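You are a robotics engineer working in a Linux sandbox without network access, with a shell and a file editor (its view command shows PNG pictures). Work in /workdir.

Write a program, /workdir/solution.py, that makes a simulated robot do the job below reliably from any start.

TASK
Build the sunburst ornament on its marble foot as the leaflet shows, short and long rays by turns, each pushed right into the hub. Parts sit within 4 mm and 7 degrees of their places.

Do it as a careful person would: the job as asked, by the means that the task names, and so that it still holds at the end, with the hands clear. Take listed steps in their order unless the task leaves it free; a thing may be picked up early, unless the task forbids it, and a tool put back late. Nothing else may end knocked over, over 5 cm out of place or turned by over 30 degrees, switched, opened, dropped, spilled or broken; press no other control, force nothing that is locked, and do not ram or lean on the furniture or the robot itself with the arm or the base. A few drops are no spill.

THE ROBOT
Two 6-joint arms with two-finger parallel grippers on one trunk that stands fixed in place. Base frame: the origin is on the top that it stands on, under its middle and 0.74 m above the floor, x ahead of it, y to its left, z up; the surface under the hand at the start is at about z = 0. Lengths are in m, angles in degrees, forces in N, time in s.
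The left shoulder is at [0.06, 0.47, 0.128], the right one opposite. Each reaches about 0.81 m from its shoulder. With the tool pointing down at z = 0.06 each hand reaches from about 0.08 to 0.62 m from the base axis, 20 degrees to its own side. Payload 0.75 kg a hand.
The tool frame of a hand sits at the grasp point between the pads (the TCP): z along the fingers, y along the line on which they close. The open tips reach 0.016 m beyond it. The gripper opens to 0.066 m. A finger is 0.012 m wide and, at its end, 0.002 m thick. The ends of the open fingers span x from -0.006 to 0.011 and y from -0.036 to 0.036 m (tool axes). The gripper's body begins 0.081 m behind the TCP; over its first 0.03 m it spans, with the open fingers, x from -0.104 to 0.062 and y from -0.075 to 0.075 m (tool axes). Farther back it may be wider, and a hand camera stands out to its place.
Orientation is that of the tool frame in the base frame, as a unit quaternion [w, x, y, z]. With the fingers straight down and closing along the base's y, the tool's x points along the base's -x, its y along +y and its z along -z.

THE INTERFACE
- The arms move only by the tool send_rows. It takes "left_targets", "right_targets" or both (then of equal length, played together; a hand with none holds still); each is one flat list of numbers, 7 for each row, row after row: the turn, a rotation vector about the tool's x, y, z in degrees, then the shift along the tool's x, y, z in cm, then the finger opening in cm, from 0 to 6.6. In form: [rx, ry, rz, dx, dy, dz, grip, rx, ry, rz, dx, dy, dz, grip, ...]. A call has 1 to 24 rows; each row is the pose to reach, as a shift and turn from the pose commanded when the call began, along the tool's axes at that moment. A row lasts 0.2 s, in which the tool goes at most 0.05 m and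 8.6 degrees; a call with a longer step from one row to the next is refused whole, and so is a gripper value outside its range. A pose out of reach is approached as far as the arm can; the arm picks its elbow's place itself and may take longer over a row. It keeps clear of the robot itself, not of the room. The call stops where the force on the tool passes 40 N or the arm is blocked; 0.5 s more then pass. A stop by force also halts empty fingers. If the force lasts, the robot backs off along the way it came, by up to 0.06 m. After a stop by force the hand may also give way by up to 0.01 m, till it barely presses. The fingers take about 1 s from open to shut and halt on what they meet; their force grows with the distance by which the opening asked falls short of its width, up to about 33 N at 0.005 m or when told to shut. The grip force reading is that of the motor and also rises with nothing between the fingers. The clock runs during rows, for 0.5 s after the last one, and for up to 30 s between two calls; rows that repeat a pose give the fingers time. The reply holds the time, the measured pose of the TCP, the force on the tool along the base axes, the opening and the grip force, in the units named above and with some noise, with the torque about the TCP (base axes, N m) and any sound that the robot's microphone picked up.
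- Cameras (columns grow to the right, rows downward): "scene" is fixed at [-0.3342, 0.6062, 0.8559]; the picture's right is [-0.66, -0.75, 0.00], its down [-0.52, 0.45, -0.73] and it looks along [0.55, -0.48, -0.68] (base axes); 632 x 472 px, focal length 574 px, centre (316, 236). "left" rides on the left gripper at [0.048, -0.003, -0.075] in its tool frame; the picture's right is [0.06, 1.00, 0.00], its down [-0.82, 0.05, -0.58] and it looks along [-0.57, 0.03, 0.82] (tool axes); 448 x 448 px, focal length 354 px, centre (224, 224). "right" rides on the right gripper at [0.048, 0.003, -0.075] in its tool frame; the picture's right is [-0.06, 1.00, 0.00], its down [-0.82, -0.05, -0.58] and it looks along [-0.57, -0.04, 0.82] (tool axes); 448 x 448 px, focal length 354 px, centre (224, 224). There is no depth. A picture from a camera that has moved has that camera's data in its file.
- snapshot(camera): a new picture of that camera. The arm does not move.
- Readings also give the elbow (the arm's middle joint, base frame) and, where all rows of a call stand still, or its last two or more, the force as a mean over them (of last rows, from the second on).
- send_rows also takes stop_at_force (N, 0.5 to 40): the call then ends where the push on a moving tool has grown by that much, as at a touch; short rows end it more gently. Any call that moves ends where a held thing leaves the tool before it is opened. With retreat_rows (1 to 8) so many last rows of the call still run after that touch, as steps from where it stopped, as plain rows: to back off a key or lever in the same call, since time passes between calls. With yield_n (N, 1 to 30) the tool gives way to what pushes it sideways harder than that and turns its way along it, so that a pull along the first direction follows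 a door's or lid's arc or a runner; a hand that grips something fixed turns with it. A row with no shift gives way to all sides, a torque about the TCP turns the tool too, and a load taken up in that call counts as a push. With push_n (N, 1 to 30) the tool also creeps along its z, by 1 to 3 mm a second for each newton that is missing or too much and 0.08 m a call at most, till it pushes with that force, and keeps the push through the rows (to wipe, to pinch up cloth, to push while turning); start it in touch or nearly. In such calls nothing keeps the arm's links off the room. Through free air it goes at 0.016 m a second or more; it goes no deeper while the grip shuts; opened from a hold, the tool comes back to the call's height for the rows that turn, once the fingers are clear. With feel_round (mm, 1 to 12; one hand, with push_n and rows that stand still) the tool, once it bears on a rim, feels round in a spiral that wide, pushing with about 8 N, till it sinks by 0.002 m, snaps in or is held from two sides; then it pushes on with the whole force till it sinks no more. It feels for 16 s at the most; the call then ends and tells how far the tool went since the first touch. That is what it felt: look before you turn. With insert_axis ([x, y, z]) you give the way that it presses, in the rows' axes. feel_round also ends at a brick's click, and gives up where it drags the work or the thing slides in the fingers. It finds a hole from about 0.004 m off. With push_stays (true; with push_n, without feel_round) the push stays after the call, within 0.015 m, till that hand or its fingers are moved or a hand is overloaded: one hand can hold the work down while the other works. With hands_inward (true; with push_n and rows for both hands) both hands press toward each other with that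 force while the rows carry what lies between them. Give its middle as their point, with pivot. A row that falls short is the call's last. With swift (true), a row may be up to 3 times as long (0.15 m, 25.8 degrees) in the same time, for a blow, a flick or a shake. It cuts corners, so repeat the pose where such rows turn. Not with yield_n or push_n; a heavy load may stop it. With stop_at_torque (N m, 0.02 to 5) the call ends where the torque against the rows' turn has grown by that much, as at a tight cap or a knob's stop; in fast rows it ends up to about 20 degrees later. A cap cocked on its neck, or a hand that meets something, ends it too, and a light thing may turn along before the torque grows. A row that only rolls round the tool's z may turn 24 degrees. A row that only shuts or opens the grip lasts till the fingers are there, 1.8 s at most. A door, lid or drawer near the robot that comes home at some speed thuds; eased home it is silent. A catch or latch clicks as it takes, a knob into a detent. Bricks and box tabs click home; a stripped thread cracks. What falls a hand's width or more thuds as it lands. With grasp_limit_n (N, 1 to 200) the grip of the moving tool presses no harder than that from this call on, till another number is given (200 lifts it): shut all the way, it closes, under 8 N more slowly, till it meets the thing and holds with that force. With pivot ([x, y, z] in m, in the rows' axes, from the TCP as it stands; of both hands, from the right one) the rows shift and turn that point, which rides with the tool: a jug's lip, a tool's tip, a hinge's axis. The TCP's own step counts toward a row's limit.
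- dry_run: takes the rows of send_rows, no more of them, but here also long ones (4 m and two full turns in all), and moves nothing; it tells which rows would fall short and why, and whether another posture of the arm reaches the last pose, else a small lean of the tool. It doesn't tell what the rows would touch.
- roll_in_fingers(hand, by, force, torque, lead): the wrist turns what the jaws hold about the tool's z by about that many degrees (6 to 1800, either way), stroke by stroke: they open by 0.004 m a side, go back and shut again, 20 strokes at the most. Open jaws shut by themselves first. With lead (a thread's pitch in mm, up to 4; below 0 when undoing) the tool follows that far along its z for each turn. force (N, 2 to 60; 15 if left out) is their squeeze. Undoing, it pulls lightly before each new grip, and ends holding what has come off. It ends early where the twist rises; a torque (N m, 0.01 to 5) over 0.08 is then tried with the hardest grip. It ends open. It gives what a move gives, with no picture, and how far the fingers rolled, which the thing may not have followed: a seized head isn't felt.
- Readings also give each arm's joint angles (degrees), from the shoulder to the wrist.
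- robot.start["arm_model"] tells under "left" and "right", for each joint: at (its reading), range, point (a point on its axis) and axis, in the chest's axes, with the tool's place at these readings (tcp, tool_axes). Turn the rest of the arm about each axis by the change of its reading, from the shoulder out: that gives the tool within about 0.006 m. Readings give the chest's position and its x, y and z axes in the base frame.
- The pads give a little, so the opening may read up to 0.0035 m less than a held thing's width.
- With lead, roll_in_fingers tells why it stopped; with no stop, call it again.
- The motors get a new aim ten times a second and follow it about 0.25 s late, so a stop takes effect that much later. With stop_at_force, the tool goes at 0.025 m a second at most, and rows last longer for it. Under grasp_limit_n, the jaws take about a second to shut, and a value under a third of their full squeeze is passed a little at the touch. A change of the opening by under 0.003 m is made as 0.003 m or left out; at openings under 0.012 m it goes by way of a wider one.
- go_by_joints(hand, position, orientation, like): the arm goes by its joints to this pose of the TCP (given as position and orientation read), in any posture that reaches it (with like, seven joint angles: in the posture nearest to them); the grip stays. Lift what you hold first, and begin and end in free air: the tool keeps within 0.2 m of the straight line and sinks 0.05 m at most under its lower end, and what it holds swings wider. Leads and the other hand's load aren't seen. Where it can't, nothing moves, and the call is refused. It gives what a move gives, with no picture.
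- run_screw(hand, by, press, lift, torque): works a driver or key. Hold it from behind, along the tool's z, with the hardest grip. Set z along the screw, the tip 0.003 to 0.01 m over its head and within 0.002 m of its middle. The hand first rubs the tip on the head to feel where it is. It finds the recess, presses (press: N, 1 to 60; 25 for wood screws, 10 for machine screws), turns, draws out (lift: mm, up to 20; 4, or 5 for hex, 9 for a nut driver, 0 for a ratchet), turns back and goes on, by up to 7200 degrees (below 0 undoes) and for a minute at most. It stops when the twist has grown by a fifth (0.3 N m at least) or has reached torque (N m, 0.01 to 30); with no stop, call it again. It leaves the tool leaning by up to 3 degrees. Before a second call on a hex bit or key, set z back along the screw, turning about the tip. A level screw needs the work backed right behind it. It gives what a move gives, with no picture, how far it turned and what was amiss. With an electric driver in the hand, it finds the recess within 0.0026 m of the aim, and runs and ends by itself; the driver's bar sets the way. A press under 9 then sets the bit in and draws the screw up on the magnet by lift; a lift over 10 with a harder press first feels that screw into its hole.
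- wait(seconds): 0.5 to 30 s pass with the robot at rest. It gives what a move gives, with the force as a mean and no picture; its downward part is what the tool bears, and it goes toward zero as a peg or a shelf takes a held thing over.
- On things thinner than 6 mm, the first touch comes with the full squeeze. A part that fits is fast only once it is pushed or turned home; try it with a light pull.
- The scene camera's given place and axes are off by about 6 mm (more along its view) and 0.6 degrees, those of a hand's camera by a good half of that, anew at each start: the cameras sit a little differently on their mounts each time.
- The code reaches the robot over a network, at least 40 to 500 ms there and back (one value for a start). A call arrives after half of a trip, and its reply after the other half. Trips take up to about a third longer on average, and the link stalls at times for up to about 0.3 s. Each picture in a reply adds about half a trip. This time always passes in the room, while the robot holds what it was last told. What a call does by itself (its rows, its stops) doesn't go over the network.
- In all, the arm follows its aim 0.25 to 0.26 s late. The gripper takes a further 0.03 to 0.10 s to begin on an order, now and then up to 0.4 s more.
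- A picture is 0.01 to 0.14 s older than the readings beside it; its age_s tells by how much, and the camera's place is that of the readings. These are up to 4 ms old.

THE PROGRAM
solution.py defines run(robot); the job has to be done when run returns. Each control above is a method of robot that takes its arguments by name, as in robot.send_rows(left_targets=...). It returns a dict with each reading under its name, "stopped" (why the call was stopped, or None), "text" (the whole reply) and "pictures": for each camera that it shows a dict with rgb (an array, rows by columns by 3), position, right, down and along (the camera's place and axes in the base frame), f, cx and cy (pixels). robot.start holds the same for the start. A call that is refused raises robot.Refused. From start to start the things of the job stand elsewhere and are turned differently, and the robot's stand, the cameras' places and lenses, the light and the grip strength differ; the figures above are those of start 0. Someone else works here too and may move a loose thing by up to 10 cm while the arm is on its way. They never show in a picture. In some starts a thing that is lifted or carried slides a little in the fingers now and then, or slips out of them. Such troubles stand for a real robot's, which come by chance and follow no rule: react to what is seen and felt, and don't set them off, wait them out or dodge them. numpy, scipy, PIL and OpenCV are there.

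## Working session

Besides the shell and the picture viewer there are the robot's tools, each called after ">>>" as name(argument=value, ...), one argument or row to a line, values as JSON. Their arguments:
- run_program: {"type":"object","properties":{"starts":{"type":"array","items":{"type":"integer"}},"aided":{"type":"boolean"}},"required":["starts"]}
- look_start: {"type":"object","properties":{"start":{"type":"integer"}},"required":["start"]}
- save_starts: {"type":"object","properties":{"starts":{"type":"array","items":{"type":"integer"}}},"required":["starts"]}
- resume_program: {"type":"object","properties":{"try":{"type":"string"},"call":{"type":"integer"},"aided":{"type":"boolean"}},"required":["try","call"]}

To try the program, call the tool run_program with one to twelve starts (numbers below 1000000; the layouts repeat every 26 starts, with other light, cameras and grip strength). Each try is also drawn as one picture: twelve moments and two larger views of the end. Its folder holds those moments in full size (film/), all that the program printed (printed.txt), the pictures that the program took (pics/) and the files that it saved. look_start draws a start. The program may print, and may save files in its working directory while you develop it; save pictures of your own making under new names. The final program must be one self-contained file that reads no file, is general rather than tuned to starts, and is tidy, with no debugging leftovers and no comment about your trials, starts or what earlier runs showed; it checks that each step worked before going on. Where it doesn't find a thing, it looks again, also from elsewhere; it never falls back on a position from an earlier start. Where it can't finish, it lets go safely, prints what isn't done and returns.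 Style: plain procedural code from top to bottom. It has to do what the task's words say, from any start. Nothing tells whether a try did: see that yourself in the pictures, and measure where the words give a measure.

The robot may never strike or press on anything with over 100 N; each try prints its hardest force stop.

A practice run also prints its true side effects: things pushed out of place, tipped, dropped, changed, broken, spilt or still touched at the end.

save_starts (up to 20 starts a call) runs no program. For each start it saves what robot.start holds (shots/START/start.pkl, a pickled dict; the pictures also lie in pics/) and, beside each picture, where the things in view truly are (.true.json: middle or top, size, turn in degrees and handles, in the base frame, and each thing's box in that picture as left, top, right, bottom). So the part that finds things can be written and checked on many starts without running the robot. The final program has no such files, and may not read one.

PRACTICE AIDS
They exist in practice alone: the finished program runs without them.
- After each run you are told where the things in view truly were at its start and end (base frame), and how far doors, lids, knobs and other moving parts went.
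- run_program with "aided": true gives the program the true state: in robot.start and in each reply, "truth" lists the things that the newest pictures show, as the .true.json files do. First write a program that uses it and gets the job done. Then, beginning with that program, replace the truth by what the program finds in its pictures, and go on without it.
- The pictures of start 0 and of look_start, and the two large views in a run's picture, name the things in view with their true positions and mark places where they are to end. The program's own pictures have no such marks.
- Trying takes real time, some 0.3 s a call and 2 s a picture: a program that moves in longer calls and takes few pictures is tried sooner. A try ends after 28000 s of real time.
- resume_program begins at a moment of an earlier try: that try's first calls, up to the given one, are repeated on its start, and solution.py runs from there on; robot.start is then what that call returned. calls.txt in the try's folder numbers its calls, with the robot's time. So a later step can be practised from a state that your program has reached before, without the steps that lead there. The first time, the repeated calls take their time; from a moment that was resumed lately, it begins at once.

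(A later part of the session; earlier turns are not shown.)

```bash
cd /workdir; cat src/p1_shapes.py src/p2_vision.py
```

```text
"""Builds the sunburst ornament: two beads and the hub on the foot's post, then the rays.

The hand cameras fit the parts' known outlines; the same fits calibrate both arms as the
job goes on. Every move is planned in joint space against a model of the bench.
"""
from contextlib import suppress
from types import SimpleNamespace

import cv2
import numpy as np
from scipy.sparse.csgraph import dijkstra
from scipy.spatial import ConvexHull
from scipy.spatial.transform import Rotation

MM, DEG = 0.001, np.pi / 180
X, Y, Z = np.eye(3)
HANDS = ("left", "right")
SIDE = {"left": 1, "right": -1}
OTHER = {"left": "right", "right": "left"}
rng = np.random.default_rng(0)


class Failed(Exception):
    """A step did not work; the message says which."""


# ---------------------------------------------------------------- poses (4 x 4, stackable)

def shift(offset):
    offset = np.asarray(offset, float)
    pose = np.tile(np.eye(4), offset.shape[:-1] + (1, 1))
    pose[..., :3, 3] = offset
    return pose


def turn(axis, angle):
    """A turn about the x, y or z axis (0, 1, 2)."""
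    pose = np.tile(np.eye(4), np.shape(angle) + (1, 1))
    i, j = (axis + 1) % 3, (axis + 2) % 3
    pose[..., i, i] = pose[..., j, j] = np.cos(angle)
    pose[..., j, i] = np.sin(angle)
    pose[..., i, j] = -np.sin(angle)
    return pose


def inverse(pose):
    out = pose.copy()
    out[..., :3, :3] = np.swapaxes(pose[..., :3, :3], -1, -2)
    out[..., :3, 3:] = -out[..., :3, :3] @ pose[..., :3, 3:]
    return out


def carry(pose, points):
    return points @ np.swapaxes(pose[..., :3, :3], -1, -2) + pose[..., None, :3, 3]


def from_twist(twist):
    """The pose for a rotation vector followed by a shift."""
    pose = shift(twist[..., 3:])
    pose[..., :3, :3] = Rotation.from_rotvec(twist[..., :3]).as_matrix()
    return pose


def to_twist(pose):
    return np.concatenate([Rotation.from_matrix(pose[..., :3, :3]).as_rotvec(), pose[..., :3, 3]], -1)


def adjoint(pose):
    """Takes a small twist from the pose's own axes to its parent's."""
    rot = pose[:3, :3]
    return np.block([[rot, np.zeros((3, 3))], [np.cross(pose[:3, 3], rot.T).T, rot]])


def unit(v):
    return v / (np.linalg.norm(v, axis=-1, keepdims=True) + 1e-12)


def aimed(origin, z_axis, x_hint):
    """Poses at origin with the given z axis, and x as near to the hint as can be."""
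    z_axis = unit(z_axis)
    y_axis = unit(np.cross(z_axis, x_hint))
    pose = shift(origin)
    pose[..., :3, :3] = np.stack([np.cross(y_axis, z_axis), y_axis, z_axis], -1)
    return pose


# ---------------------------------------------------------------- the arms

UPPER_ARM, FOREARM, WRIST_TO_TCP = np.array([0.0596, 0, 0.3]), 0.3, 0.1997
JOINT_AXES = (2, 1, 1, 0, 1, 0)
SHOULDER = {hand: shift([0.06, 0.47 * SIDE[hand], 0.128]) for hand in HANDS}
CAMERA = {hand: turn(2, -3.465 * DEG * SIDE[hand]) @ shift([0.048, 0, -0.075])
          @ turn(1, -35.13 * DEG) @ turn(2, 90 * DEG) for hand in HANDS}
# The robot stops its first joint short of its own base; the wrist is kept bent one way.
JOINT_LOW = {"left": np.array([-76.2, -48, 40, -170, 10, -170]) * DEG,
             "right": np.array([-60, -48, 40, -170, 10, -170]) * DEG}
JOINT_HIGH = {"left": np.array([60, 67, 172, 170, 122, 170]) * DEG,
              "right": np.array([76.2, 67, 172, 170, 122, 170]) * DEG}


def link_poses(shoulder, q):
    """The pose after each of the six joints, and last the tool's."""
    offsets = (0 * X, 0 * X, UPPER_ARM, FOREARM * X, 0 * X, 0 * X)
    angles = q - 90 * DEG * np.eye(6)[2]
    poses = [shoulder]
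    for k in range(6):
        poses.append(poses[-1] @ shift(offsets[k]) @ turn(JOINT_AXES[k], angles[..., k]))
    return poses[1:] + [poses[-1] @ shift(WRIST_TO_TCP * X) @ turn(1, 90 * DEG)]


def joint_angles(shoulder, tool):
    """The joint angles that give these tool poses, NaN where they are too far away."""
    tool = inverse(shoulder) @ tool
    x, y, z = np.moveaxis(tool[..., :3, 3] - WRIST_TO_TCP * tool[..., :3, 2], -1, 0)
    out, upper = np.hypot(x, y), np.linalg.norm(UPPER_ARM)
    far = np.hypot(out, z)
    cosine = (upper ** 2 + far ** 2 - FOREARM ** 2) / (2 * upper * far)
    rise = np.arctan2(z, out) + np.arccos(np.where(np.abs(cosine) < 1, cosine, np.nan))
    waist, lean = np.arctan2(y, x), np.arctan2(UPPER_ARM[2], UPPER_ARM[0]) - rise
    pitch = -np.arctan2(z - upper * np.sin(rise), out - upper * np.cos(rise))
    wrist = inverse(turn(2, waist) @ turn(1, pitch)) @ tool @ turn(1, -90 * DEG)
    return np.stack([waist, lean, pitch - lean + 90 * DEG,
                     np.arctan2(wrist[..., 1, 0], -wrist[..., 2, 0]),
                     np.arccos(np.clip(wrist[..., 0, 0], -1, 1)),
                     np.arctan2(wrist[..., 0, 1], wrist[..., 0, 2])], -1)


def joint_twists(shoulder, q):
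    """Columns: the twist of the tool, in its own axes, for each joint."""
    poses = link_poses(shoulder, q)
    return np.stack([adjoint(inverse(poses[6]) @ poses[k])[:, JOINT_AXES[k]] for k in range(6)], 1)


# ---------------------------------------------------------------- solids and outlines

def solid(points):
    """A convex body as its bounding planes, with a ball that holds it."""
    planes = np.unique(ConvexHull(points).equations.round(6), axis=0)
    centre = (points.min(0) + points.max(0)) / 2
    return planes, centre, np.linalg.norm(points - centre, axis=1).max()


def placed(pose, body):
    planes, centre, reach = body
    return planes @ inverse(pose), pose[:3, :3] @ centre + pose[:3, 3], reach


def corners(low, high):
    return np.array([[x, y, z] for x in (low[0], high[0]) for y in (low[1], high[1]) for z in (low[2], high[2])])


def spun(profile, sides=12):
    """Points of a profile of (radius, height) turned about z."""
    angles = np.arange(sides) * 2 * np.pi / sides
    return np.array([[r * np.cos(a), r * np.sin(a), z] for r, z in profile for a in angles])


def balls_along(start, end, radius):
    """A row of balls (x, y, z, radius) that covers a rod."""
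    count = 1 + int(np.ceil(np.linalg.norm(np.subtract(end, start)) / (1.1 * radius)))
    return np.column_stack([np.linspace(start, end, count), np.full(count, radius)])


def edge(start, end, step, weight):
    """Outline rows (point, direction, weight) along a straight edge."""
    count = max(1, int(np.linalg.norm(end - start) / step))
    along = (np.arange(count)[:, None] + 0.5) / count
    return np.column_stack([start + along * (end - start), np.tile([*unit(end - start), weight], (count, 1))])


def ring(radius, height, step, weight=1.0):
    count = max(10, int(2 * np.pi * radius / step))
    angles = np.arange(count) * 2 * np.pi / count
    cos, sin, one = np.cos(angles), np.sin(angles), np.ones(count)
    return np.column_stack([radius * cos, radius * sin, height * one, -sin, cos, 0 * one, weight * one])


def moved(pose, rows):
    return np.column_stack([carry(pose, rows[:, :3]), rows[:, 3:6] @ pose[:3, :3].T, rows[:, 6]])


def box_outline(eye, box, step, crease=0.3):
    """The edges of a box that show from the eye, without the shaded ones at its bottom."""
    facing = [eye < box[0], eye > box[1]]
    rows = [np.zeros((0, 7))]
    for a, i, j in np.ndindex(3, 2, 2):
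        b, c = (a + 1) % 3, (a + 2) % 3
        start, end = box[0].copy(), box[1].copy()
        start[[b, c]] = end[[b, c]] = box[i, b], box[j, c]
        faces = int(facing[i][b]) + int(facing[j][c])
        if faces and end[2] > box[0, 2]:
            rows.append(edge(start, end, step, 1.0 if faces == 1 else crease))
    return np.vstack(rows)


def spun_outline(eye, profile, step, crease=0.3):
    """The outline of a convex profile turned about z."""
    normals = unit(np.diff(profile, axis=0)[:, ::-1] * [1, -1])
    off_axis, bearing = np.hypot(*eye[:2]) + 1e-9, np.arctan2(eye[1], eye[0])
    rows = [np.zeros((0, 7))]
    for k in range(1, len(normals)):
        circle = ring(*profile[k], step)
        outward = circle[:, :2] @ eye[:2] / profile[k, 0] - profile[k, 0]
        faces = sum(n[0] * outward + n[1] * (eye[2] - profile[k, 1]) > 0 for n in normals[k - 1:k + 1])
        sharp = normals[k - 1] @ normals[k] < 0.75
        circle[:, 6] = (faces == 1) + (faces == 2) * sharp * crease
        rows.append(circle)
    for (r0, z0), (r1, z1), normal in zip(profile, profile[1:], normals):
        cosine = (r0 - normal[1] * (eye[2] - z0) / normal[0]) / off_axis if normal[0] > 0.05 else 2
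        for side in (-1, 1) if abs(cosine) < 1 else ():
            out = turn(2, bearing + side * np.arccos(cosine))[:3, 0]
            rows.append(edge(r0 * out + z0 * Z, r1 * out + z1 * Z, step, 1.0))
    return np.vstack(rows)


# ---------------------------------------------------------------- the kit

FOOT_BOX = np.array([[-70, -45, 2], [70, 45, 31.6]]) * MM
POST_BOX = np.array([[-4, -3, 31.6], [4, 3, 103.6]]) * MM
POST_TOP, FOOT_TOP = 105 * MM, 32 * MM
BLOCKS = {"hub holder": np.array([[-45, -40, 0], [45, 40, 22.1]]) * MM,
          "ray holder": np.array([[-90.2, -50.2, 0], [90.2, 50.2, 28.5]]) * MM}
BEADS = {"large bead": (19.2 * MM, 15.9 * MM), "small bead": (14 * MM, 10.6 * MM)}  # radius, half height
BORE = 5.4 * MM
HUB_RADIUS, HUB_HALF, HUB_FLAT, HUB_GLASS = 42 * MM, 9 * MM, 40 * MM, 31.4 * MM
HUB_PROFILE = np.array([[0, -9], [40, -9], [42, -7], [42, 7], [40, 9], [0, 9]]) * MM
SOCKET_PITCH, SOCKET_RADIUS, SOCKET_DEPTH = 24 * DEG, 3.35 * MM, 22 * MM
RAY_LENGTH = {"short ray": 80 * MM, "long ray": 115 * MM}
RAY_RADIUS, HEAD_LENGTH = 2.9 * MM, 28.7 * MM
HEAD_PROFILE = np.array([[2.9, -28.7], [6.4, -22], [6.4, -8], [3, 0], [0, 0]]) * MM
LEAFLET_FACE = np.array([[-210, -97, 0], [210, -97, 0], [210, 53, 265], [-210, 53, 265]]) * MM


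def kind_of(name):
    return name.rstrip(" 0123456789")


def shaft_profile(kind):
    neck = RAY_LENGTH[kind] - HEAD_LENGTH
    return np.array([[0, 0], [RAY_RADIUS - 0.8 * MM, 0], [RAY_RADIUS, 0.8 * MM], [RAY_RADIUS, neck]])


def outline(kind, eye):
    """The edges that a thing shows to an eye, both in its own axes. A ray's origin is its tip."""
    step = 0.009 * max(np.linalg.norm(eye), 0.1)
    if kind == "foot":
        rows = [box_outline(eye, FOOT_BOX, step), box_outline(eye, POST_BOX, step, 0)]
    elif kind in BLOCKS:
        rows = [box_outline(eye, BLOCKS[kind], step)]
    elif kind == "leaflet":
        rows = [edge(LEAFLET_FACE[k - 1], LEAFLET_FACE[k], 2 * step, 1.0) for k in range(4)]
    elif kind in BEADS:
        radius, half = BEADS[kind]
        far = np.linalg.norm(eye)
        rim = ring(radius * np.sqrt(1 - (radius / far) ** 2), radius ** 2 / far, step)
        rim = moved(aimed(0 * Z, eye, np.array([0.6, 0.7, 0.4])), rim)
        rows = [rim[np.abs(rim[:, 2]) < half - MM]]
        for side in (-1, 1):
            flat = ring(np.sqrt(radius ** 2 - half ** 2), side * half, step, 0.8)
            rows.append(flat[(flat[:, :3] @ eye > radius ** 2) | (side * eye[2] > half)])
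        if abs(eye[2]) > half + 0.15 * far:
            rows.append(ring(BORE, np.sign(eye[2]) * half, 0.6 * step))
    elif kind == "hub":
        upright = turn(0, 90 * DEG)
        rim = moved(upright, spun_outline(eye @ upright[:3, :3], HUB_PROFILE, step, 0.15))
        rows = [rim[rim[:, 2] > 3 * MM - HUB_FLAT]]
        if abs(eye[1]) > 0.3 * np.linalg.norm(eye):
            rows.append(moved(upright, ring(HUB_GLASS, -np.sign(eye[1]) * (HUB_HALF + 0.2 * MM), step)))
        for socket in turn(1, np.arange(-3, 4) * SOCKET_PITCH):
            if unit(eye - HUB_RADIUS * socket[:3, 2]) @ socket[:3, 2] > 0.55:
                rows.append(moved(socket, ring(SOCKET_RADIUS, HUB_RADIUS - MM, 0.7 * step)))
    else:
        rows = [spun_outline(eye, HEAD_PROFILE + [0, RAY_LENGTH[kind]], step),
                spun_outline(eye, shaft_profile(kind), step, 0)]
    rows = np.vstack(rows)
    return rows[rows[:, 6] > 0]


def width_of(kind):
    return 2 * (BEADS[kind][0] if kind in BEADS else HUB_HALF if kind == "hub" else HEAD_PROFILE[1, 0])


def mouth_of(kind):
    """The point of a part that meets the post or the socket first."""
    return -Z * (BEADS[kind][1] if kind in BEADS else HUB_FLAT if kind == "hub" else 0)


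def seat_of(kind, socket=0):
    """Where a part belongs: the thing that bears it, its pose there, and how far it slides in."""
    large, small = (2 * BEADS[bead][1] for bead in BEADS)
    if kind in RAY_LENGTH:
        bearer, depth = "hub", SOCKET_DEPTH
        pose = turn(1, socket * SOCKET_PITCH) @ shift((HUB_RADIUS - SOCKET_DEPTH) * Z)
    else:
        bottom = FOOT_TOP + {"large bead": 0, "small bead": large, "hub": large + small}[kind]
        bearer, depth, pose = "foot", POST_TOP - bottom, shift(bottom * Z - mouth_of(kind))
    return SimpleNamespace(kind=kind, socket=socket, bearer=bearer, pose=pose, depth=depth)


def slot_of(kind, pose):
    """Where a part stands on its holder, in the same form."""
    bearer, depth = ("hub holder", 16 * MM) if kind == "hub" else ("ray holder", 20 * MM)
    return SimpleNamespace(kind=kind, bearer=bearer, pose=pose, depth=depth)


# The leaflet's steps, in order. Sockets count from the hub's top.
SEATS = [seat_of("large bead"), seat_of("small bead"), seat_of("hub"),
         *(seat_of("short ray", socket) for socket in (1, -1, 3, -3)),
         *(seat_of("long ray", socket) for socket in (2, -2, 0))]
SLOTS = {"hub": slot_of("hub", shift(62.5 * MM * Z)),
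         **{f"{kind} {k}": slot_of(kind, shift(np.array([x, y, 8.8]) * MM))
            for kind, xs, y in (("short ray", (-66, -22, 22, 66), -26), ("long ray", (-44, 0, 44), 26))
            for k, x in enumerate(xs)}}


def bead_profile(radius, half):
    return [(np.sqrt(radius ** 2 - z ** 2), z) for z in np.linspace(-half, half, 5)]


def hub_points():
    points = carry(turn(0, 90 * DEG), spun(HUB_PROFILE[1:-1], 24))
    return np.maximum(points, [-1, -1, -HUB_FLAT])


SOLIDS = {
    "foot": [solid(corners(*FOOT_BOX)), solid(corners(POST_BOX[0], POST_BOX[1] + 1.4 * MM * Z))],
    "hub holder": [solid(corners(*BLOCKS["hub holder"])), solid(corners([-0.004, -0.003, 0], [0.004, 0.003, 0.038]))],
    "ray holder": [solid(corners(*BLOCKS["ray holder"]))],
    "leaflet": [solid(np.vstack([LEAFLET_FACE, LEAFLET_FACE[:2] * [1, -1, 1]]))],
    "hub": [solid(hub_points())],
    **{kind: [solid(spun(bead_profile(*BEADS[kind])))] for kind in BEADS},
    **{kind: [solid(spun(HEAD_PROFILE[:-1] + [0, length], 8)), solid(spun(shaft_profile(kind)[1:], 8))]
       for kind, length in RAY_LENGTH.items()},
}
BALLS = {
    "hub": np.vstack([balls_along(0.033 * out, -0.033 * out, HUB_HALF + MM)
                      for out in turn(1, np.arange(8) * np.pi / 8)[:, :3, 0]]),
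    **{kind: np.array([[0, 0, 0, BEADS[kind][0]]]) for kind in BEADS},
    **{kind: np.vstack([balls_along(0.004 * Z, (length - HEAD_LENGTH) * Z, 0.004),
                        balls_along((length - 0.022) * Z, (length - 0.007) * Z, 0.007)])
       for kind, length in RAY_LENGTH.items()},
    **{kind: np.vstack([balls_along(*corners(*box)[[a, b]] * [1, 1, 0] + 0.016 * Z, 0.008)
                        for a, b in ((0, 2), (2, 6), (6, 4), (4, 0))]) for kind, box in BLOCKS.items()},
< truncated lines 344-731 >
...hare of its outline was found.

    That is 0 if it was missed and None if it can't show.
    """
    rows, noise = relative(name, picture.hand + " camera")[1], model_noise(picture, name)
    best = fit(picture, name, rows @ covariance @ rows.T + noise, restarts)
    if best is None:
        return None
    if best.support < (0.42 if name in STANDING else 0.36) or best.strain > 20:
        return 0
    values, vectors = np.linalg.eigh(best.weight)
    roots = np.sqrt(np.maximum(values, 1e-3))
    whiten = roots[:, None] * vectors.T
    learn(whiten @ rows, vectors.T @ best.measured / roots, np.eye(6) + whiten @ noise @ whiten.T)
    return best.support


def bore_turns(picture, name):
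    """The turns of a bead at which the rims of a flat and of the bore lie best on edges."""
    (radius, half), pose = BEADS[name], relative(name, picture.hand + " camera")[0]
    eye, count = inverse(pose)[:3, 3], 700
    size = radius / np.linalg.norm(eye) * picture.focal
    if size < 15 or not in_frame(picture, pixels(picture, pose[:3, 3]), 0):
        return []
    rims = np.vstack([ring(np.sqrt(radius ** 2 - half ** 2), half, radius / 7), ring(BORE, half, 2 * MM)])
    turns = aimed(np.zeros((count, 3)), unit(rng.normal(size=(count, 3))) + 0.5 * unit(eye), X)
    eyes = eye @ turns[:, :3, :3]
    show = (eyes[:, 2:] > half) | (eyes @ rims[:, :3].T > radius ** 2)
    spots, normals, _ = edge_geometry(picture, pose, np.vstack([moved(each, rims) for each in turns]))
    strengths = edge_strengths(picture, spots, normals, 2 + int(size / 18))[1].max(1).reshape(count, -1)
    scores, best = ((strengths - strengths[show].mean()) * show).sum(1), []
    for _ in range(3):
        best.append(turns[scores.argmax()])
        scores[turns[:, :3, 2] @ best[-1][:3, 2] > 0.98] = -np.inf
    return best


def play_of(name, slide=1.5):
    """How a thing may shift on what bears it: between the pads, round a pin or in a hole, or on the bench."""
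    kind, parent, swing = kind_of(name), parents[name], 1.5 + slide
    if parent is None or parent.endswith("camera"):
        pivot, play = inverse(where(name)) @ shift(middle_of(name)), spread(0.02, swing / 2, slide, 0.05)
    elif parent in HANDS:
        pivot, roll = inverse(poses[name]) @ shift(PAD), swing / 2 if kind in BEADS else 0.7
        play = np.diag(np.array([roll * DEG, swing * DEG, roll * DEG, slide * MM, 0.3 * MM, slide * MM]) ** 2)
    elif kind in BEADS:
        pivot, play = np.eye(4), spread(1.5, 1, 0.5, slide / 2)
    else:
        pivot, play = shift((-0.03 if kind == "hub" else 0.01) * Z), spread(1.5 + swing / 6, swing / 2, 0.25, slide / 2)
    return adjoint(pivot) @ play @ adjoint(pivot).T


def unsettle(name, share=1.0):
    doubt_more(name, share ** 2 * play_of(name))


def remembered():
    return dict(poses), dict(parents), covariance.copy(), [arms[hand].error for hand in HANDS], set(lost)


def recall(memory):
    for now, then in zip((poses, parents, lost), (memory[0], memory[1], memory[4])):
        now.clear()
        now.update(then)
    covariance[:] = memory[2]
    for hand, error in zip(HANDS, memory[3]):
        arms[hand].error = error


def mishaps(pictures, name, missed):
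    """What may have become of a thing: a turn, a leeway, the picture and restarts to seek it with, and the odds."""
    for leeway, restarts, odds in ((2 * play_of(name), 0, 0.06), (play_of(name, 9), 14 * missed, 0.1)):
        for picture in pictures:
            yield np.eye(4), leeway, picture, restarts, odds
    for picture in pictures if parents[name] != "foot" and (name in fallen or name in BEADS and missed) else []:
        for change in bore_turns(picture, name):
            yield change, spread(4, 1, 2, 2), picture, 0, 0.13


def track(pictures, name):
    """Sights a thing in each picture; it is taken to have shifted if that fits them all clearly better."""
    def lengths():
        return [len(outline(kind_of(name), relative(picture.hand + " camera", name)[0][:3, 3])) for picture in pictures]

    def merit_of(shares):
        return sum(max(share - 0.25, 0.05) * now / first
                   for share, now, first in zip(shares, lengths(), at_first) if share is not None)

    at_first = lengths()
    before, best = remembered(), [sight(picture, name) for picture in pictures]
    shown = [picture for picture, share in zip(pictures, best) if share is not None]
    most, after = merit_of(best), remembered()
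    recall(before)
    for change, leeway, first, restarts, odds in mishaps(shown, name, 0 in best):
        if most + odds < 0.59 * len(shown):
            reframe(name, change)
            doubt_more(name, leeway)
            found = sight(first, name, restarts)
            shares = [found if picture is first else sight(picture, name) for picture in pictures] if found else []
            if found and merit_of(shares) - odds > most:
                most, best, after = merit_of(shares) - odds, shares, remembered()
            recall(before)
    recall(after)
    return best


def picture_from(hand, data):
    """Prepares a picture: edges are sought in the roots of its colours, things by their tint."""
    smooth = cv2.GaussianBlur(16 * np.sqrt(data["rgb"].astype(np.float32) + 10), (0, 0), 0.7)
    logs = np.log(cv2.GaussianBlur(data["rgb"].astype(np.float32), (0, 0), 1) + 8)
    warmth, light = logs[..., 0] - logs[..., 2], logs.mean(2)
    warmth -= np.percentile(warmth, 12)
    light -= np.median(light[warmth < 0.05])
    tints = np.select([warmth < 0.17, (warmth > 0.55) & (light < -0.12), warmth > 0.55, light > -0.1],
                      [TABLE, BROWN, WOOD, PALE], DULL)
    grain = 1.5 + 2.5 * np.median(np.linalg.norm(np.diff(smooth, axis=0), axis=2))
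    return SimpleNamespace(hand=hand, smooth=smooth, tints=tints, grain=grain, focal=data["f"],
                           centre=np.array([data["cx"], data["cy"]]) - 0.5)


# ---------------------------------------------------------------- finding things anew

TABLE, PALE, WOOD, BROWN, DULL, UNSEEN = range(6)
LOOKS = {  # how well each tint suits a thing's surface, and the bench around it
    "foot": [-1, 1, -0.5, -0.5, 0, 0], "leaflet": [-3, 1, 0, 0, 0.3, 0],
    "large bead": [-1, -0.3, 0.5, 1, 0.3, 0], "small bead": [-1, 1, -0.5, -0.5, 0.4, 0],
    **{kind: [-1, -1, 1, 0.6, 0, 0] for kind in BLOCKS}, **{kind: [-1, 0.5, 1, 1, 0.3, 0] for kind in RAY_LENGTH},
}
AROUND = [1, -0.2, -0.5, -0.3, 0, 0]


def rests(kind):
    """The ways in which a thing can rest on a spot of the bench and look much the same."""
    if kind in BEADS:
        return shift([BEADS[kind][1] * Z])
    if kind in RAY_LENGTH:
        slope = (HEAD_PROFILE[1, 0] - RAY_RADIUS) / (RAY_LENGTH[kind] + HEAD_PROFILE[1, 1])
        return shift([[-RAY_LENGTH[kind] / 2, 0, RAY_RADIUS]]) @ turn(1, np.pi / 2 - slope)
    return turn(2, np.radians({"hub holder": [0, 90], "leaflet": [0]}.get(kind, [0, 180])))


def marks(kind):
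    """Points on a thing that rests on the bench and points just around it."""
    if kind in BEADS:
        radius = BEADS[kind][0]
        return ring(0.7 * radius, 0, 1)[:, :3], ring(1.3 * radius + 2 * MM, 0, 1)[:, :3]
    if kind in RAY_LENGTH:
        spine = np.outer(np.linspace(0.002, RAY_LENGTH[kind] - 0.002, 12), Z)
        head = np.outer(RAY_LENGTH[kind] - np.array([0.009, 0.015, 0.021]), Z)
        beside = [points + side * aside * Y for points, aside in ((spine[:7:2], 0.007), (head, 0.011)) for side in (-1, 1)]
        return np.vstack([spine, head - 0.005 * Y, head + 0.005 * Y]), np.vstack([*beside, -0.005 * Z, spine[-1] + 0.007 * Z])
    grid = np.array([(u, v) for u in np.linspace(-1, 1, 7) for v in np.linspace(-1, 1, 5)])
    border = grid[np.abs(grid).max(1) == 1]
    if kind == "leaflet":
        low, high = LEAFLET_FACE[0], LEAFLET_FACE[2]
        before = [(u * high[0], low[1] - 0.01, 0) for u in np.linspace(-1, 1, 13)]
        beside = [(u * (high[0] + 0.012), low[1] + v, 1.77 * v) for u in (-1, 1) for v in (0, 0.02, 0.04)]
        return (low + high) / 2 + (high - low) * 0.47 * grid[:, [0, 1, 1]], np.array(before + beside)
    half = (FOOT_BOX if kind == "foot" else BLOCKS[kind])[1]
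    return (np.column_stack([grid * (half[:2] - 4 * MM), np.full(len(grid), half[2])]),
            np.column_stack([border * (half[:2] + 14 * MM), np.full(len(border), half[2] / 2)]))


def unexplained(picture, name):
    """The picture's tints, but for what the robot and the other known things cover."""
    camera, size = where(picture.hand + " camera"), picture.tints.shape[::-1]
    grid = np.stack(np.meshgrid(*(np.arange(1.5, each, 4) for each in size)), -1)
    ways = np.dstack([(grid - picture.centre) / picture.focal, np.ones(grid.shape[:2])]) @ camera[:3, :3].T
    bench = camera[:3, 3] + ways * camera[2, 3] / np.maximum(-ways[..., 2:], 0.2)
    covered = hidden(camera[:3, 3], bench.reshape(-1, 3), hiding(picture.hand, [name]), 0).reshape(grid.shape[:2])
    tints = np.where(cv2.resize(covered.astype(np.uint8), size, interpolation=cv2.INTER_NEAREST), UNSEEN, picture.tints)
    tints[0, 0] = UNSEEN
    return tints


def tints_at(picture, tints, points):
    spots = np.rint(pixels(picture, carry(inverse(where(picture.hand + " camera")), points))).astype(int)
    spots[~in_frame(picture, spots, 1)] = 0
    return tints[spots[..., 1], spots[..., 0]]


def likeness(picture, tints, kind, stands):
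    """How much the picture looks like this thing at each of these poses, 1 at best."""
    total = []
    for points, merits in zip(marks(kind), (LOOKS[kind], AROUND)):
        met = tints_at(picture, tints, carry(stands, points))
        total.append(np.array(merits)[met].mean(-1) / np.maximum(0.1 + 0.9 * (met != UNSEEN).mean(-1), 0.5))
    return np.minimum(*total) * 0.6 + 0.2 * sum(total)


def likely_spot(picture, name):
    """The place and turn on the bench at which the picture looks most like this thing, and how much."""
    kind, tints = kind_of(name), unexplained(picture, name)
    step, rest = 0.005 if kind in BEADS else 0.004 if kind in RAY_LENGTH else 0.016, rests(kind)[0]
    xs, yaws = np.arange(-0.14, 0.55, step), np.arange(-170, 190 * (kind in PARTS), 360 if kind in BEADS else 12) * DEG
    if kind == "leaflet":
        xs, yaws = np.arange(0.24, 0.62, step), np.arange(-125, -45, 7) * DEG
    places = np.stack(np.meshgrid(xs, np.arange(-0.6, 0.62, step), rest[2, 3]), -1).reshape(-1, 3)
    to_camera = inverse(where(picture.hand + " camera"))
    places = places[in_frame(picture, pixels(picture, carry(to_camera, places)), -60)]
    if name in poses and kind not in PARTS:
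        places = places[np.linalg.norm(places - where(name)[:3, 3], axis=1) < 0.16]
    places = places[~np.isin(tints_at(picture, tints, places), [TABLE] + [UNSEEN] * (step < 0.01))]
    if len(places) == 0:
        return np.eye(4), 0
    tries = np.array([(x, y, yaw) for x, y, _ in places for yaw in yaws])
    for scale in (0.5, 0.25, 0.12, 0):
        spots = shift(tries * [1, 1, 0]) @ turn(2, tries[:, 2])
        scores = likeness(picture, tints, kind, spots @ rest)
        leaders = tries[np.argsort(-scores)[:10]]
        tries = (leaders + scale * rng.normal(size=(60, len(leaders), 3)) * [step, step, 0.2]).reshape(-1, 3)
    return spots[scores.argmax()], scores.max()


def rest_on_bench(name, height):
    """Learns that a thing stands upright at this height."""
    pose = where(name)
    rows = np.kron(np.eye(2), pose[:3, :3]) @ leverage(name)
    misfit = [*np.cross(pose[:3, 2], Z)[:2], height - pose[2, 3]]
    learn(rows[[0, 1, 5]], np.array(misfit), np.diag([0.001, 0.001, 1e-4]) ** 2)


def try_stand(picture, name, stand):
    """Supposes that a thing rests like this on the bench, and tells how well it and its parts then fit."""
    camera, kind = picture.hand + " camera", kind_of(name)
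    if kind in RAY_LENGTH:  # from afar, its shadow has clearer edges than a lying ray
        note(name, None, stand, 0)
        unsettle(name, 2)
        return likeness(picture, unexplained(picture, name), kind, stand) - 0.35
    for part, slot in SLOTS.items():
        if slot.bearer == name and name not in poses:
            note(part, name, slot.pose, spread(1.5, 1.5, 0.6, 0.3))
    note(name, camera, inverse(where(camera)) @ stand, spread(2, 5, 15 if name == "leaflet" else 7, 5))
    support = track([picture], name)[0] if name in fallen else sight(picture, name)
    if not support:
        return 0
    shown = showing(picture, kind, poses[name], where(camera), hiding(picture.hand, [name]))[1]
    hand_over(name, None)
    if name not in fallen or poses[name][2, 2] > 0.95:
        rest_on_bench(name, stand[2, 3])
    parts = [share for share in (sight(picture, part) for part in borne_by(name)) if share is not None]
    return ((support + np.mean(parts)) / 2 if parts else support) * min(0.4 + shown, 1)


def try_berth(picture, name, seat):
    """Supposes that a part has slid into a seat or slot, and tells how well it then fits."""
    note(name, seat.bearer, seat.pose, 0)
    unsettle(name)
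    return (track([picture], name)[0] or 0) - 0.05


def discover(picture, name):
    """Seeks a thing anywhere in this picture, and tells how well it fits."""
    kind, trials = kind_of(name), [(try_berth, seat) for seat in berths(name) if name in poses]
    spot, score = likely_spot(picture, name) if kind in LOOKS else (None, 0)
    if score > 0.5:
        stands = spot @ rests(kind)
        if name == "foot":
            stands = stands[[np.argmax(stands[:, :3, 0] @ (where(name)[:3, 0] if name in poses else -Y))]]
        trials += [(try_stand, stand) for stand in stands]
    before = remembered()
    best, after = 0, before
    for trial, place in trials:
        lost.discard(name)
        merit = trial(picture, name, place)
        if merit > max(best, 0.4 if kind in PARTS else 0.5):
            best, after = merit, remembered()
        recall(before)
    recall(after)
    return best


def gone(picture, name):
    """Whether the picture shows the bare bench where a thing should stand."""
    tints = tints_at(picture, unexplained(picture, name), carry(where(name), marks(kind_of(name))[0]))
    return np.mean(tints == TABLE) > 0.5


def take_in(pictures, focus=()):
    """Learns from pictures of one moment where everything stands, and tells which things they showed."""
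    seen = set()
    for name in THINGS:
        shares = []
        if not missing(name):
            shares = track(pictures, name) if name in focus else [sight(picture, name) for picture in pictures]
        if shares and not any(shares) and parents[name] is None and kind_of(name) in LOOKS:
            lost.update(name for picture, share in zip(pictures, shares) if share == 0 and gone(picture, name))
        sought = name in lost or name in STANDING and name not in poses
        if any(shares) or sought and any(discover(picture, name) for picture in pictures):
            seen.add(name)
    return seen
```

```bash
cd /workdir; sed -n 340,399p src/p1_shapes.py; sed -n 1,340p src/p2_vision.py
```

```text
                        balls_along((length - 0.022) * Z, (length - 0.007) * Z, 0.007)])
       for kind, length in RAY_LENGTH.items()},
    **{kind: np.vstack([balls_along(*corners(*box)[[a, b]] * [1, 1, 0] + 0.016 * Z, 0.008)
                        for a, b in ((0, 2), (2, 6), (6, 4), (4, 0))]) for kind, box in BLOCKS.items()},
}


# ---------------------------------------------------------------- the robot's shape

WIDE_OPEN = 66 * MM
PAD_X = 3 * MM  # the fingers' middle lies this far along the tool's x
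PAD = np.array([PAD_X, 0, 9 * MM])
FINGER_LEVELS = np.array([[17, 4.8, 1.5], [-48, 29, 21], [-72, 21, 22]]) * MM  # z, half width, thickness
HAND_BOXES = np.array([[[-20, -76, -98], [38, 76, -72]], [[-38, -20, -135], [16, 20, -85]],
                       [[-115, -23, -138], [-60, 23, -94]], [[-62, -15, -133], [-38, 15, -112]]]) * MM
CAMERA_BALL = np.array([[55, 0, -82, 12]]) * MM
HAND_BODIES = [solid(corners(*box)) for box in HAND_BOXES] + [solid(corners([0.04, -0.012, -0.094], [0.067, 0.012, -0.07]))]
LINKS = [(1, (0, 0, 0), (0, 0, 0.3), 0.04), (2, (0, 0, 0), (0.3, 0, 0), 0.04),  # joint, from, to, radius
         (4, (-0.02, 0, 0), (0.085, 0, 0), 0.04)]


def finger_points(opening, side):
    return np.array([[PAD_X + across * half, side * (opening / 2 + out * thick), z]
                     for z, half, thick in FINGER_LEVELS for across in (-1, 1) for out in (0, 1)])


def hand_balls(opening):
    """Balls that fill the gripper, in tool axes; those of its body are a little too large."""
    rows = [CAMERA_BALL + [0, 0, 0, 2 * MM], balls_along([-0.011, 0, -0.115], [0, 0, -0.2], 0.034)]
    rows += [balls_along([x, -0.066, -0.085], [x, 0.066, -0.085], 0.018) for x in (-0.009, 0.009, 0.027)]
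    rows += [balls_along([-0.098, y, -0.111], [-0.05, y, -0.125], 0.022) for y in (-0.008, 0.008)]
    for z in np.array([15.5, 13, 10, 6, 1, -5, -13, -23, -35, -48, -62]) * MM:
        half, thick = (np.interp(-z, -FINGER_LEVELS[:, 0], FINGER_LEVELS[:, k]) for k in (1, 2))
        radius = max(0.58 * thick, 1.6 * MM)
        for y in np.array([-1, 1]) * (opening + thick) / 2:
            count = int(np.ceil(min(half / radius, 3))) + 1
            rows.append([[PAD_X + x, y, z, radius] for x in np.linspace(-1, 1, count) * (half - 0.8 * radius)])
    return np.vstack(rows)


def rod(start, end, radius):
    length = np.linalg.norm(np.subtract(end, start))
    pose = aimed(np.array(start), np.subtract(end, start), np.array([0.3, 0.9, 0.1]))
    sides = [[np.cos(a), np.sin(a), 0, -0.95 * radius] for a in np.arange(8) * np.pi / 4]
    planes = np.array(sides + [[0, 0, -1, 0], [0, 0, 1, -length]])
    return placed(pose, (planes, length / 2 * Z, np.hypot(length / 2, radius)))


def fixtures():
    """The bench top, the mast between the arms and the arms' bases."""
    bodies = [solid(corners([-1, -1, -0.1], [1, 1, -0.003])), rod([0, 0, 0], [0, 0, 0.1], 0.052),
              rod([-0.01, 0, 0.1], [-0.15, 0, 0.6], 0.03)]
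    for hand in HANDS:
        ground = shift(SHOULDER[hand][:3, 3] * [1, 1, 0])
        plate = np.vstack([spun([(0.11, 0), (0.11, 0.02), (0.062, 0.08)]), corners([-0.2, -0.055, 0], [0, 0.055, 0.06])])
        bodies += [placed(ground, solid(plate)), placed(ground, solid(spun([(0.075, 0), (0.075, 0.16)])))]
    return bodies


FIXTURES = fixtures()


# ---------------------------------------------------------------- what is known
# Every frame has a pose in its parent's axes (the bench, a hand or another thing) and six rows
# in one shared covariance. The rows of a hand are the errors of its six joint readings.

STANDING = ["foot", *BLOCKS, "leaflet", *BEADS]
THINGS = [*STANDING, *SLOTS]
PARTS = [*BEADS, "hub", *RAY_LENGTH]
FRAMES = [*HANDS, "left base", "right base", "left camera", "right camera", *THINGS]
ROWS = {name: slice(6 * k, 6 * k + 6) for k, name in enumerate(FRAMES)}
covariance = np.zeros((6 * len(FRAMES), 6 * len(FRAMES)))
poses, parents = {}, {}
lost = set()  # things that are not where they were last seen
fallen = set()  # beads that may have tipped over
origins = {}  # where holders stood before they were dragged
arms = {hand: SimpleNamespace(error=np.zeros(6)) for hand in HANDS}


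def spread(tilt, yaw, across, along):
    """A covariance from degrees about x and y, about z, and millimetres across and along z."""
    return np.diag(np.array([tilt * DEG, tilt * DEG, yaw * DEG, across * MM, across * MM, along * MM]) ** 2)


def doubt_afresh(name, block):
    covariance[ROWS[name]] = covariance[:, ROWS[name]] = 0
    covariance[ROWS[name], ROWS[name]] = block


def doubt_more(name, block):
    covariance[ROWS[name], ROWS[name]] += block


def note(name, parent, pose, block):
    poses[name], parents[name] = pose, parent
    doubt_afresh(name, block)


def doubt_arms():
    for hand in HANDS:
        doubt_afresh(hand, np.diag(np.array([0.8, 0.8, 0.8, 2.2, 2.2, 2.2]) * DEG) ** 2)
        doubt_afresh(hand + " base", spread(0.25, 0.25, 3, 1.5))
        doubt_afresh(hand + " camera", spread(0.35, 0.35, 1.2, 3))


def joints(hand):
    """The true joint angles."""
    return arms[hand].read + arms[hand].error


def tool_at(hand, q):
    return link_poses(poses[hand + " base"], q)[6]


def where(name):
    if name is None:
        return np.eye(4)
    return tool_at(name, joints(name)) if name in HANDS else where(parents[name]) @ poses[name]


def middle_of(name):
    return carry(where(name), SOLIDS[kind_of(name)][0][1][None])[0]


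def leverage(name):
    """How a frame moves, in its own axes, with each row of the covariance."""
    if name is None:
        return np.zeros((6, len(covariance)))
    parent = name + " base" if name in HANDS else parents[name]
    rows = adjoint(inverse(where(name)) @ where(parent)) @ leverage(parent)
    rows[:, ROWS[name]] += joint_twists(where(parent), joints(name)) if name in HANDS else np.eye(6)
    return rows


def relative(name, other):
    """The pose of one frame in the axes of another, and its leverage."""
    pose = inverse(where(other)) @ where(name)
    return pose, leverage(name) - adjoint(inverse(pose)) @ leverage(other)


def hand_over(name, parent):
    """Lets a thing ride with another parent from now on."""
    pose, rows = relative(name, parent)
    change = np.eye(len(covariance))
    change[ROWS[name]] = rows
    covariance[:] = change @ covariance @ change.T
    poses[name], parents[name] = pose, parent


def reframe(name, symmetry):
    """Gives a thing other axes, in which it looks the same."""
    change = np.eye(len(covariance))
    change[ROWS[name], ROWS[name]] = adjoint(inverse(symmetry))
    covariance[:] = change @ covariance @ change.T
    poses[name] = poses[name] @ symmetry


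def learn(rows, misfit, noise):
    """A Kalman update with a measurement that is linear in the rows."""
    gain = np.linalg.solve(rows @ covariance @ rows.T + noise, rows @ covariance).T
    keep = np.eye(len(covariance)) - gain @ rows
    covariance[:] = keep @ covariance @ keep.T + gain @ noise @ gain.T
    step = gain @ misfit
    for hand in HANDS:
        arms[hand].error = arms[hand].error + step[ROWS[hand]]
    for name in poses:
        poses[name] = poses[name] @ from_twist(step[ROWS[name]])


def found_things():
    return [name for name in THINGS if name in poses]


def bearers(name):
    """A thing and, in turn, the things that bear it."""
    return [name] + bearers(parents.get(name)) if name in THINGS else []


def borne_by(parent):
    return [name for name in found_things() if parents[name] == parent]


def missing(name):
    return name not in poses or not lost.isdisjoint(bearers(name))


def place_of(seat):
    return where(seat.bearer) @ seat.pose


def offset_from(seat, name):
    """How a part lies to a seat: where its mouth is (seat axes), its tilt, and the doubt across."""
    pose, rows = relative(name, seat.bearer)
    pose, mouth = inverse(seat.pose) @ pose, mouth_of(seat.kind)
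    across = (pose[:3, :3] @ adjoint(shift(-mouth))[3:] @ rows)[:2]
    doubt = np.sqrt(np.linalg.eigvalsh(across @ covariance @ across.T).max())
    return carry(pose, mouth[None])[0] - mouth, np.arccos(min(pose[2, 2], 1)), doubt


def engaged(seat, name):
    offset, tilt, _ = offset_from(seat, name)
    return np.linalg.norm(offset[:2]) < 4 * MM and -6 * MM < offset[2] < seat.depth - 3 * MM and tilt < 10 * DEG


def occupant(seat):
    """The part that has been left in a seat."""
    return next((name for name in borne_by(seat.bearer) if kind_of(name) == seat.kind
                 and np.linalg.norm(offset_from(seat, name)[0][:2]) < 6 * MM), None)


def berths(name):
    """The empty seats and slots that a part can slide into."""
    return [seat for seat in [*SEATS, *SLOTS.values()]
            if seat.kind == kind_of(name) and not missing(seat.bearer) and occupant(seat) is None]


def thing_bodies(names):
    return [placed(where(name), body) for name in names for body in SOLIDS[kind_of(name)]]


def finger_bodies(tool, opening):
    return [placed(tool, solid(finger_points(opening, side))) for side in (-1, 1)]


def hand_bodies(tool, opening):
    return [placed(tool, body) for body in HAND_BODIES] + finger_bodies(tool, opening)


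def arm_bodies(hand, q=None):
    frames = link_poses(poses[hand + " base"], joints(hand) if q is None else q)
    links = [rod(*carry(frames[k], np.array([start, end])), radius) for k, start, end, radius in LINKS]
    return links + hand_bodies(frames[6], arms[hand].opening)


def in_the_way(hand, names):
    """The bodies that may hide these things from a hand's camera, but for that hand's fingers."""
    others = [name for name in THINGS if name not in names and not missing(name)]
    return FIXTURES[1:] + arm_bodies(OTHER[hand]) + thing_bodies(others)


def hiding(hand, names):
    return in_the_way(hand, names) + finger_bodies(where(hand), arms[hand].opening)


# ---------------------------------------------------------------- seeing

def hidden(eye, points, bodies, margin):
    """Which points lie behind or in one of the bodies, these grown by the margin."""
    out = np.zeros(len(points), bool)
    middle = points.mean(0)
    size, sight_line = np.linalg.norm(points - middle, axis=1).max() + abs(margin), middle - eye
    for planes, centre, extent in bodies:
        share = min(max((centre - eye) @ sight_line / (sight_line @ sight_line), 0), 1)
        if np.linalg.norm(centre - eye - share * sight_line) > extent + size:
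            continue
        at_eye = planes[:, :3] @ eye + planes[:, 3] - margin
        at_point = points @ planes[:, :3].T + planes[:, 3] - margin
        crossing = at_eye / (at_eye - at_point + 1e-12)
        enters = np.where(at_eye > 0, np.where(at_point < 0, crossing, 2), 0).max(1)
        leaves = np.where((at_eye <= 0) & (at_point > 0), crossing, 1).min(1)
        out |= enters < leaves
    return out


def pixels(picture, points):
    return points[..., :2] / np.maximum(points[..., 2:], 1e-3) * picture.focal + picture.centre


def in_frame(picture, spots, border):
    return (np.abs(spots - picture.centre) < picture.centre - border).all(-1)


def showing(picture, kind, pose, camera, bodies):
    """The outline rows that show of a thing at this pose in the camera's axes, and their share."""
    eye = inverse(pose)[:3, 3]
    rows = outline(kind, eye)
    rows[:, 6] *= np.linalg.norm(np.cross(rows[:, 3:6], unit(rows[:, :3] - eye)), axis=1) + 0.01
    points = carry(pose, rows[:, :3])
    seen = in_frame(picture, pixels(picture, points), 6) & ~hidden(camera[:3, 3], carry(camera, points), bodies, MM)
    if len(SOLIDS[kind]) > 1:
        seen &= ~hidden(eye, rows[:, :3], SOLIDS[kind], -0.4 * MM)
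    return rows[seen], rows[seen, 6].sum() / rows[:, 6].sum()


def edge_geometry(picture, pose, rows):
    """Pixels of outline rows, their normals, and how far a twist of the thing moves them that way."""
    points, directions = carry(pose, rows[:, :3]), rows[:, 3:6] @ pose[:3, :3].T
    spots = pixels(picture, points)
    normals = unit(pixels(picture, points + 1e-4 * directions) - spots)[:, ::-1] * [1, -1]
    inward = -(normals * points[:, :2]).sum(1) / points[:, 2]
    pull = np.column_stack([normals, inward]) * picture.focal / points[:, 2:] @ pose[:3, :3]
    return spots, normals, np.hstack([np.cross(rows[:, :3], pull), pull])


def edge_strengths(picture, spots, normals, reach):
    """Along each normal, every half pixel: how clearly (0 to 1) an edge runs across it."""
    steps = np.arange(-2 * reach - 1, 2 * reach + 2) / 2
    grid = (spots[:, None] + steps[:, None] * normals[:, None]).astype(np.float32)
    aside = (normals[:, None, ::-1] * [1, -1]).astype(np.float32)
    lines = [cv2.remap(picture.smooth, grid + k * aside, None, cv2.INTER_LINEAR, borderMode=cv2.BORDER_REPLICATE)
             for k in (-1.2, 0, 1.2)]
    mean = sum(lines) / 3
    across = np.linalg.norm(mean[:, 2:] - mean[:, :-2], axis=2)
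    along = np.linalg.norm(lines[2] - lines[0], axis=2)[:, 1:-1] / 2.4
    clear = across ** 2 / (across ** 2 + picture.grain ** 2 + 2 * along ** 2)
    peaks = (across[:, 1:-1] >= across[:, :-2]) & (across[:, 1:-1] > across[:, 2:])
    bend = np.minimum(across[:, :-2] - 2 * across[:, 1:-1] + across[:, 2:], -1e-6)
    places = steps[2:-2] + 0.25 * np.clip((across[:, :-2] - across[:, 2:]) / bend, -2, 2)
    rank = across / (across + 0.3 * cv2.dilate(across, np.ones((1, 13))) + 1e-6) * 1.3
    return places, peaks * (clear * rank)[:, 1:-1]


def best_guesses(picture, pose, rows, prior):
    """A few unlike twists within the prior that put the outline on edges."""
    spots, normals, moves = edge_geometry(picture, pose, rows)
    sway = np.sqrt(np.einsum("ij,jk,ik->i", moves, prior, moves).mean())
    if sway < 0.6:
        return [np.zeros(6)]
    reach = int(min(3 * sway + 4, 60))
    _, strengths = edge_strengths(picture, spots, normals, reach)
    root = np.linalg.cholesky(prior + 1e-14 * np.eye(6))
    tries = rng.normal(size=(1500, 6))
    for blur in np.geomspace(max(sway / 3, 0.8), 0.8, 4):
        field = cv2.GaussianBlur(strengths.astype(np.float32), (0, 1), 2 * blur) * 5 * blur
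        offsets = tries @ (moves @ root).T
        columns = np.clip(np.rint(2 * offsets).astype(int) + 2 * reach - 1, 0, field.shape[1] - 1)
        scores = np.tanh(field)[np.arange(len(rows)), columns] @ rows[:, 6] / rows[:, 6].sum()
        scores -= 0.004 * (tries ** 2).sum(1)
        leaders = []
        while len(leaders) < 6 and scores.max() > -9:
            leaders.append(tries[scores.argmax()])
            scores[np.abs(offsets - offsets[scores.argmax()]).mean(1) < blur] = -9
        local = np.linalg.inv(np.eye(6) + (moves @ root).T @ (moves @ root) / len(rows) / (0.5 * blur) ** 2)
        tries = np.vstack([leaders, *(rng.multivariate_normal(k, local, 200) for k in leaders)])
    return [root @ k for k in leaders[:3]]


def settle(picture, start, twist, rows, prior):
    """Draws the outline onto the nearest edges: the twist, its weight and the share on edges."""
    stiffness = np.linalg.inv(prior + 1e-14 * np.eye(6))
    for slack in (1.5, 1.0, 0.7, 0.5):
        spots, normals, moves = edge_geometry(picture, start @ from_twist(twist), rows)
        places, strengths = edge_strengths(picture, spots, normals, 4)
        merit = strengths / (1 + (places / slack) ** 2 / 2) ** 2
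        pick = np.arange(len(rows)), merit.argmax(1)
        weights = rows[:, 6] * merit[pick]
        worth = weights * min(0.3, 16 / rows[:, 6].sum()) / 0.3 ** 2
        weight = moves.T * worth @ moves
        pull = moves.T * worth @ places[pick]
        measured = weight @ twist + pull
        twist = np.linalg.solve(weight + stiffness, measured)
    return SimpleNamespace(twist=twist, weight=weight, measured=measured,
                           support=weights.sum() / rows[:, 6].sum(), strain=twist @ stiffness @ twist)


def fit(picture, name, prior, restarts=0):
    """The best fit of a thing's outline within the prior; None if too little of it should show."""
    camera, kind = where(picture.hand + " camera"), kind_of(name)
    start, bodies = inverse(camera) @ where(name), hiding(picture.hand, [name])
    rows, share = showing(picture, kind, start, camera, bodies)
    if len(rows) < 12 or share < 0.2:
        return None
    guesses, fits = best_guesses(picture, start, rows, prior), []
    for centre in rng.multivariate_normal(np.zeros(6), prior, restarts, check_valid="ignore"):
        guesses.append(centre + best_guesses(picture, start @ from_twist(centre), rows, prior / 5)[0])
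    for guess in guesses:
        rows, share = showing(picture, kind, start @ from_twist(guess), camera, bodies)
        if len(rows) >= 12:
            fits.append(settle(picture, start, guess, rows, prior))
    return max(fits, key=lambda one: one.support - 0.004 * one.strain, default=None)


def model_noise(picture, name):
    """What no fit gets rid of: the readings' noise, and distance judged from a size."""
    pose, kind = relative(name, picture.hand + " camera")[0], kind_of(name)
    eye = inverse(pose)[:3, 3]
    far, noise = np.linalg.norm(eye), spread(0.6, 0.6, 3, 2) if name == "leaflet" else spread(0.08, 0.08, 0.08, 0.08)
    noise[3:, 3:] += (0.0004 * far) ** 2 * np.eye(3)
    if kind not in RAY_LENGTH:
        depth = eye * (0.1 * MM + 0.15 * far / picture.focal) / SOLIDS[kind][0][2]
        return noise + np.outer([*0 * Z, *depth], [*0 * Z, *depth])
    # Of a thin ray the picture tells only the plane that it lies in, and the line of sight to one end.
    tip_shows = in_frame(picture, pixels(picture, pose[:3, 3]), 8) and not hidden(
        where(picture.hand + " camera")[:3, 3], where(name)[None, :3, 3], hiding(picture.hand, [name]), 0)[0]
    end = Z * (0 if tip_shows else RAY_LENGTH[kind] - HEAD_LENGTH / 2)
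    tilt = 5 * DEG * unit(np.cross(eye, Z))
    unseen = np.array([[*0 * Z, *0.04 * (eye - end)], [*tilt, *np.cross(end, tilt)]])
    return noise + unseen.T @ unseen


def sight(picture, name, restarts=0):
    """Learns a thing's pose from a picture, and tells what share of its outline was found.

    That is 0 if it was missed and None if it can't show.
    """
    rows, noise = relative(name, picture.hand + " camera")[1], model_noise(picture, name)
    best = fit(picture, name, rows @ covariance @ rows.T + noise, restarts)
    if best is None:
        return None
    if best.support < (0.42 if name in STANDING else 0.36) or best.strain > 20:
```

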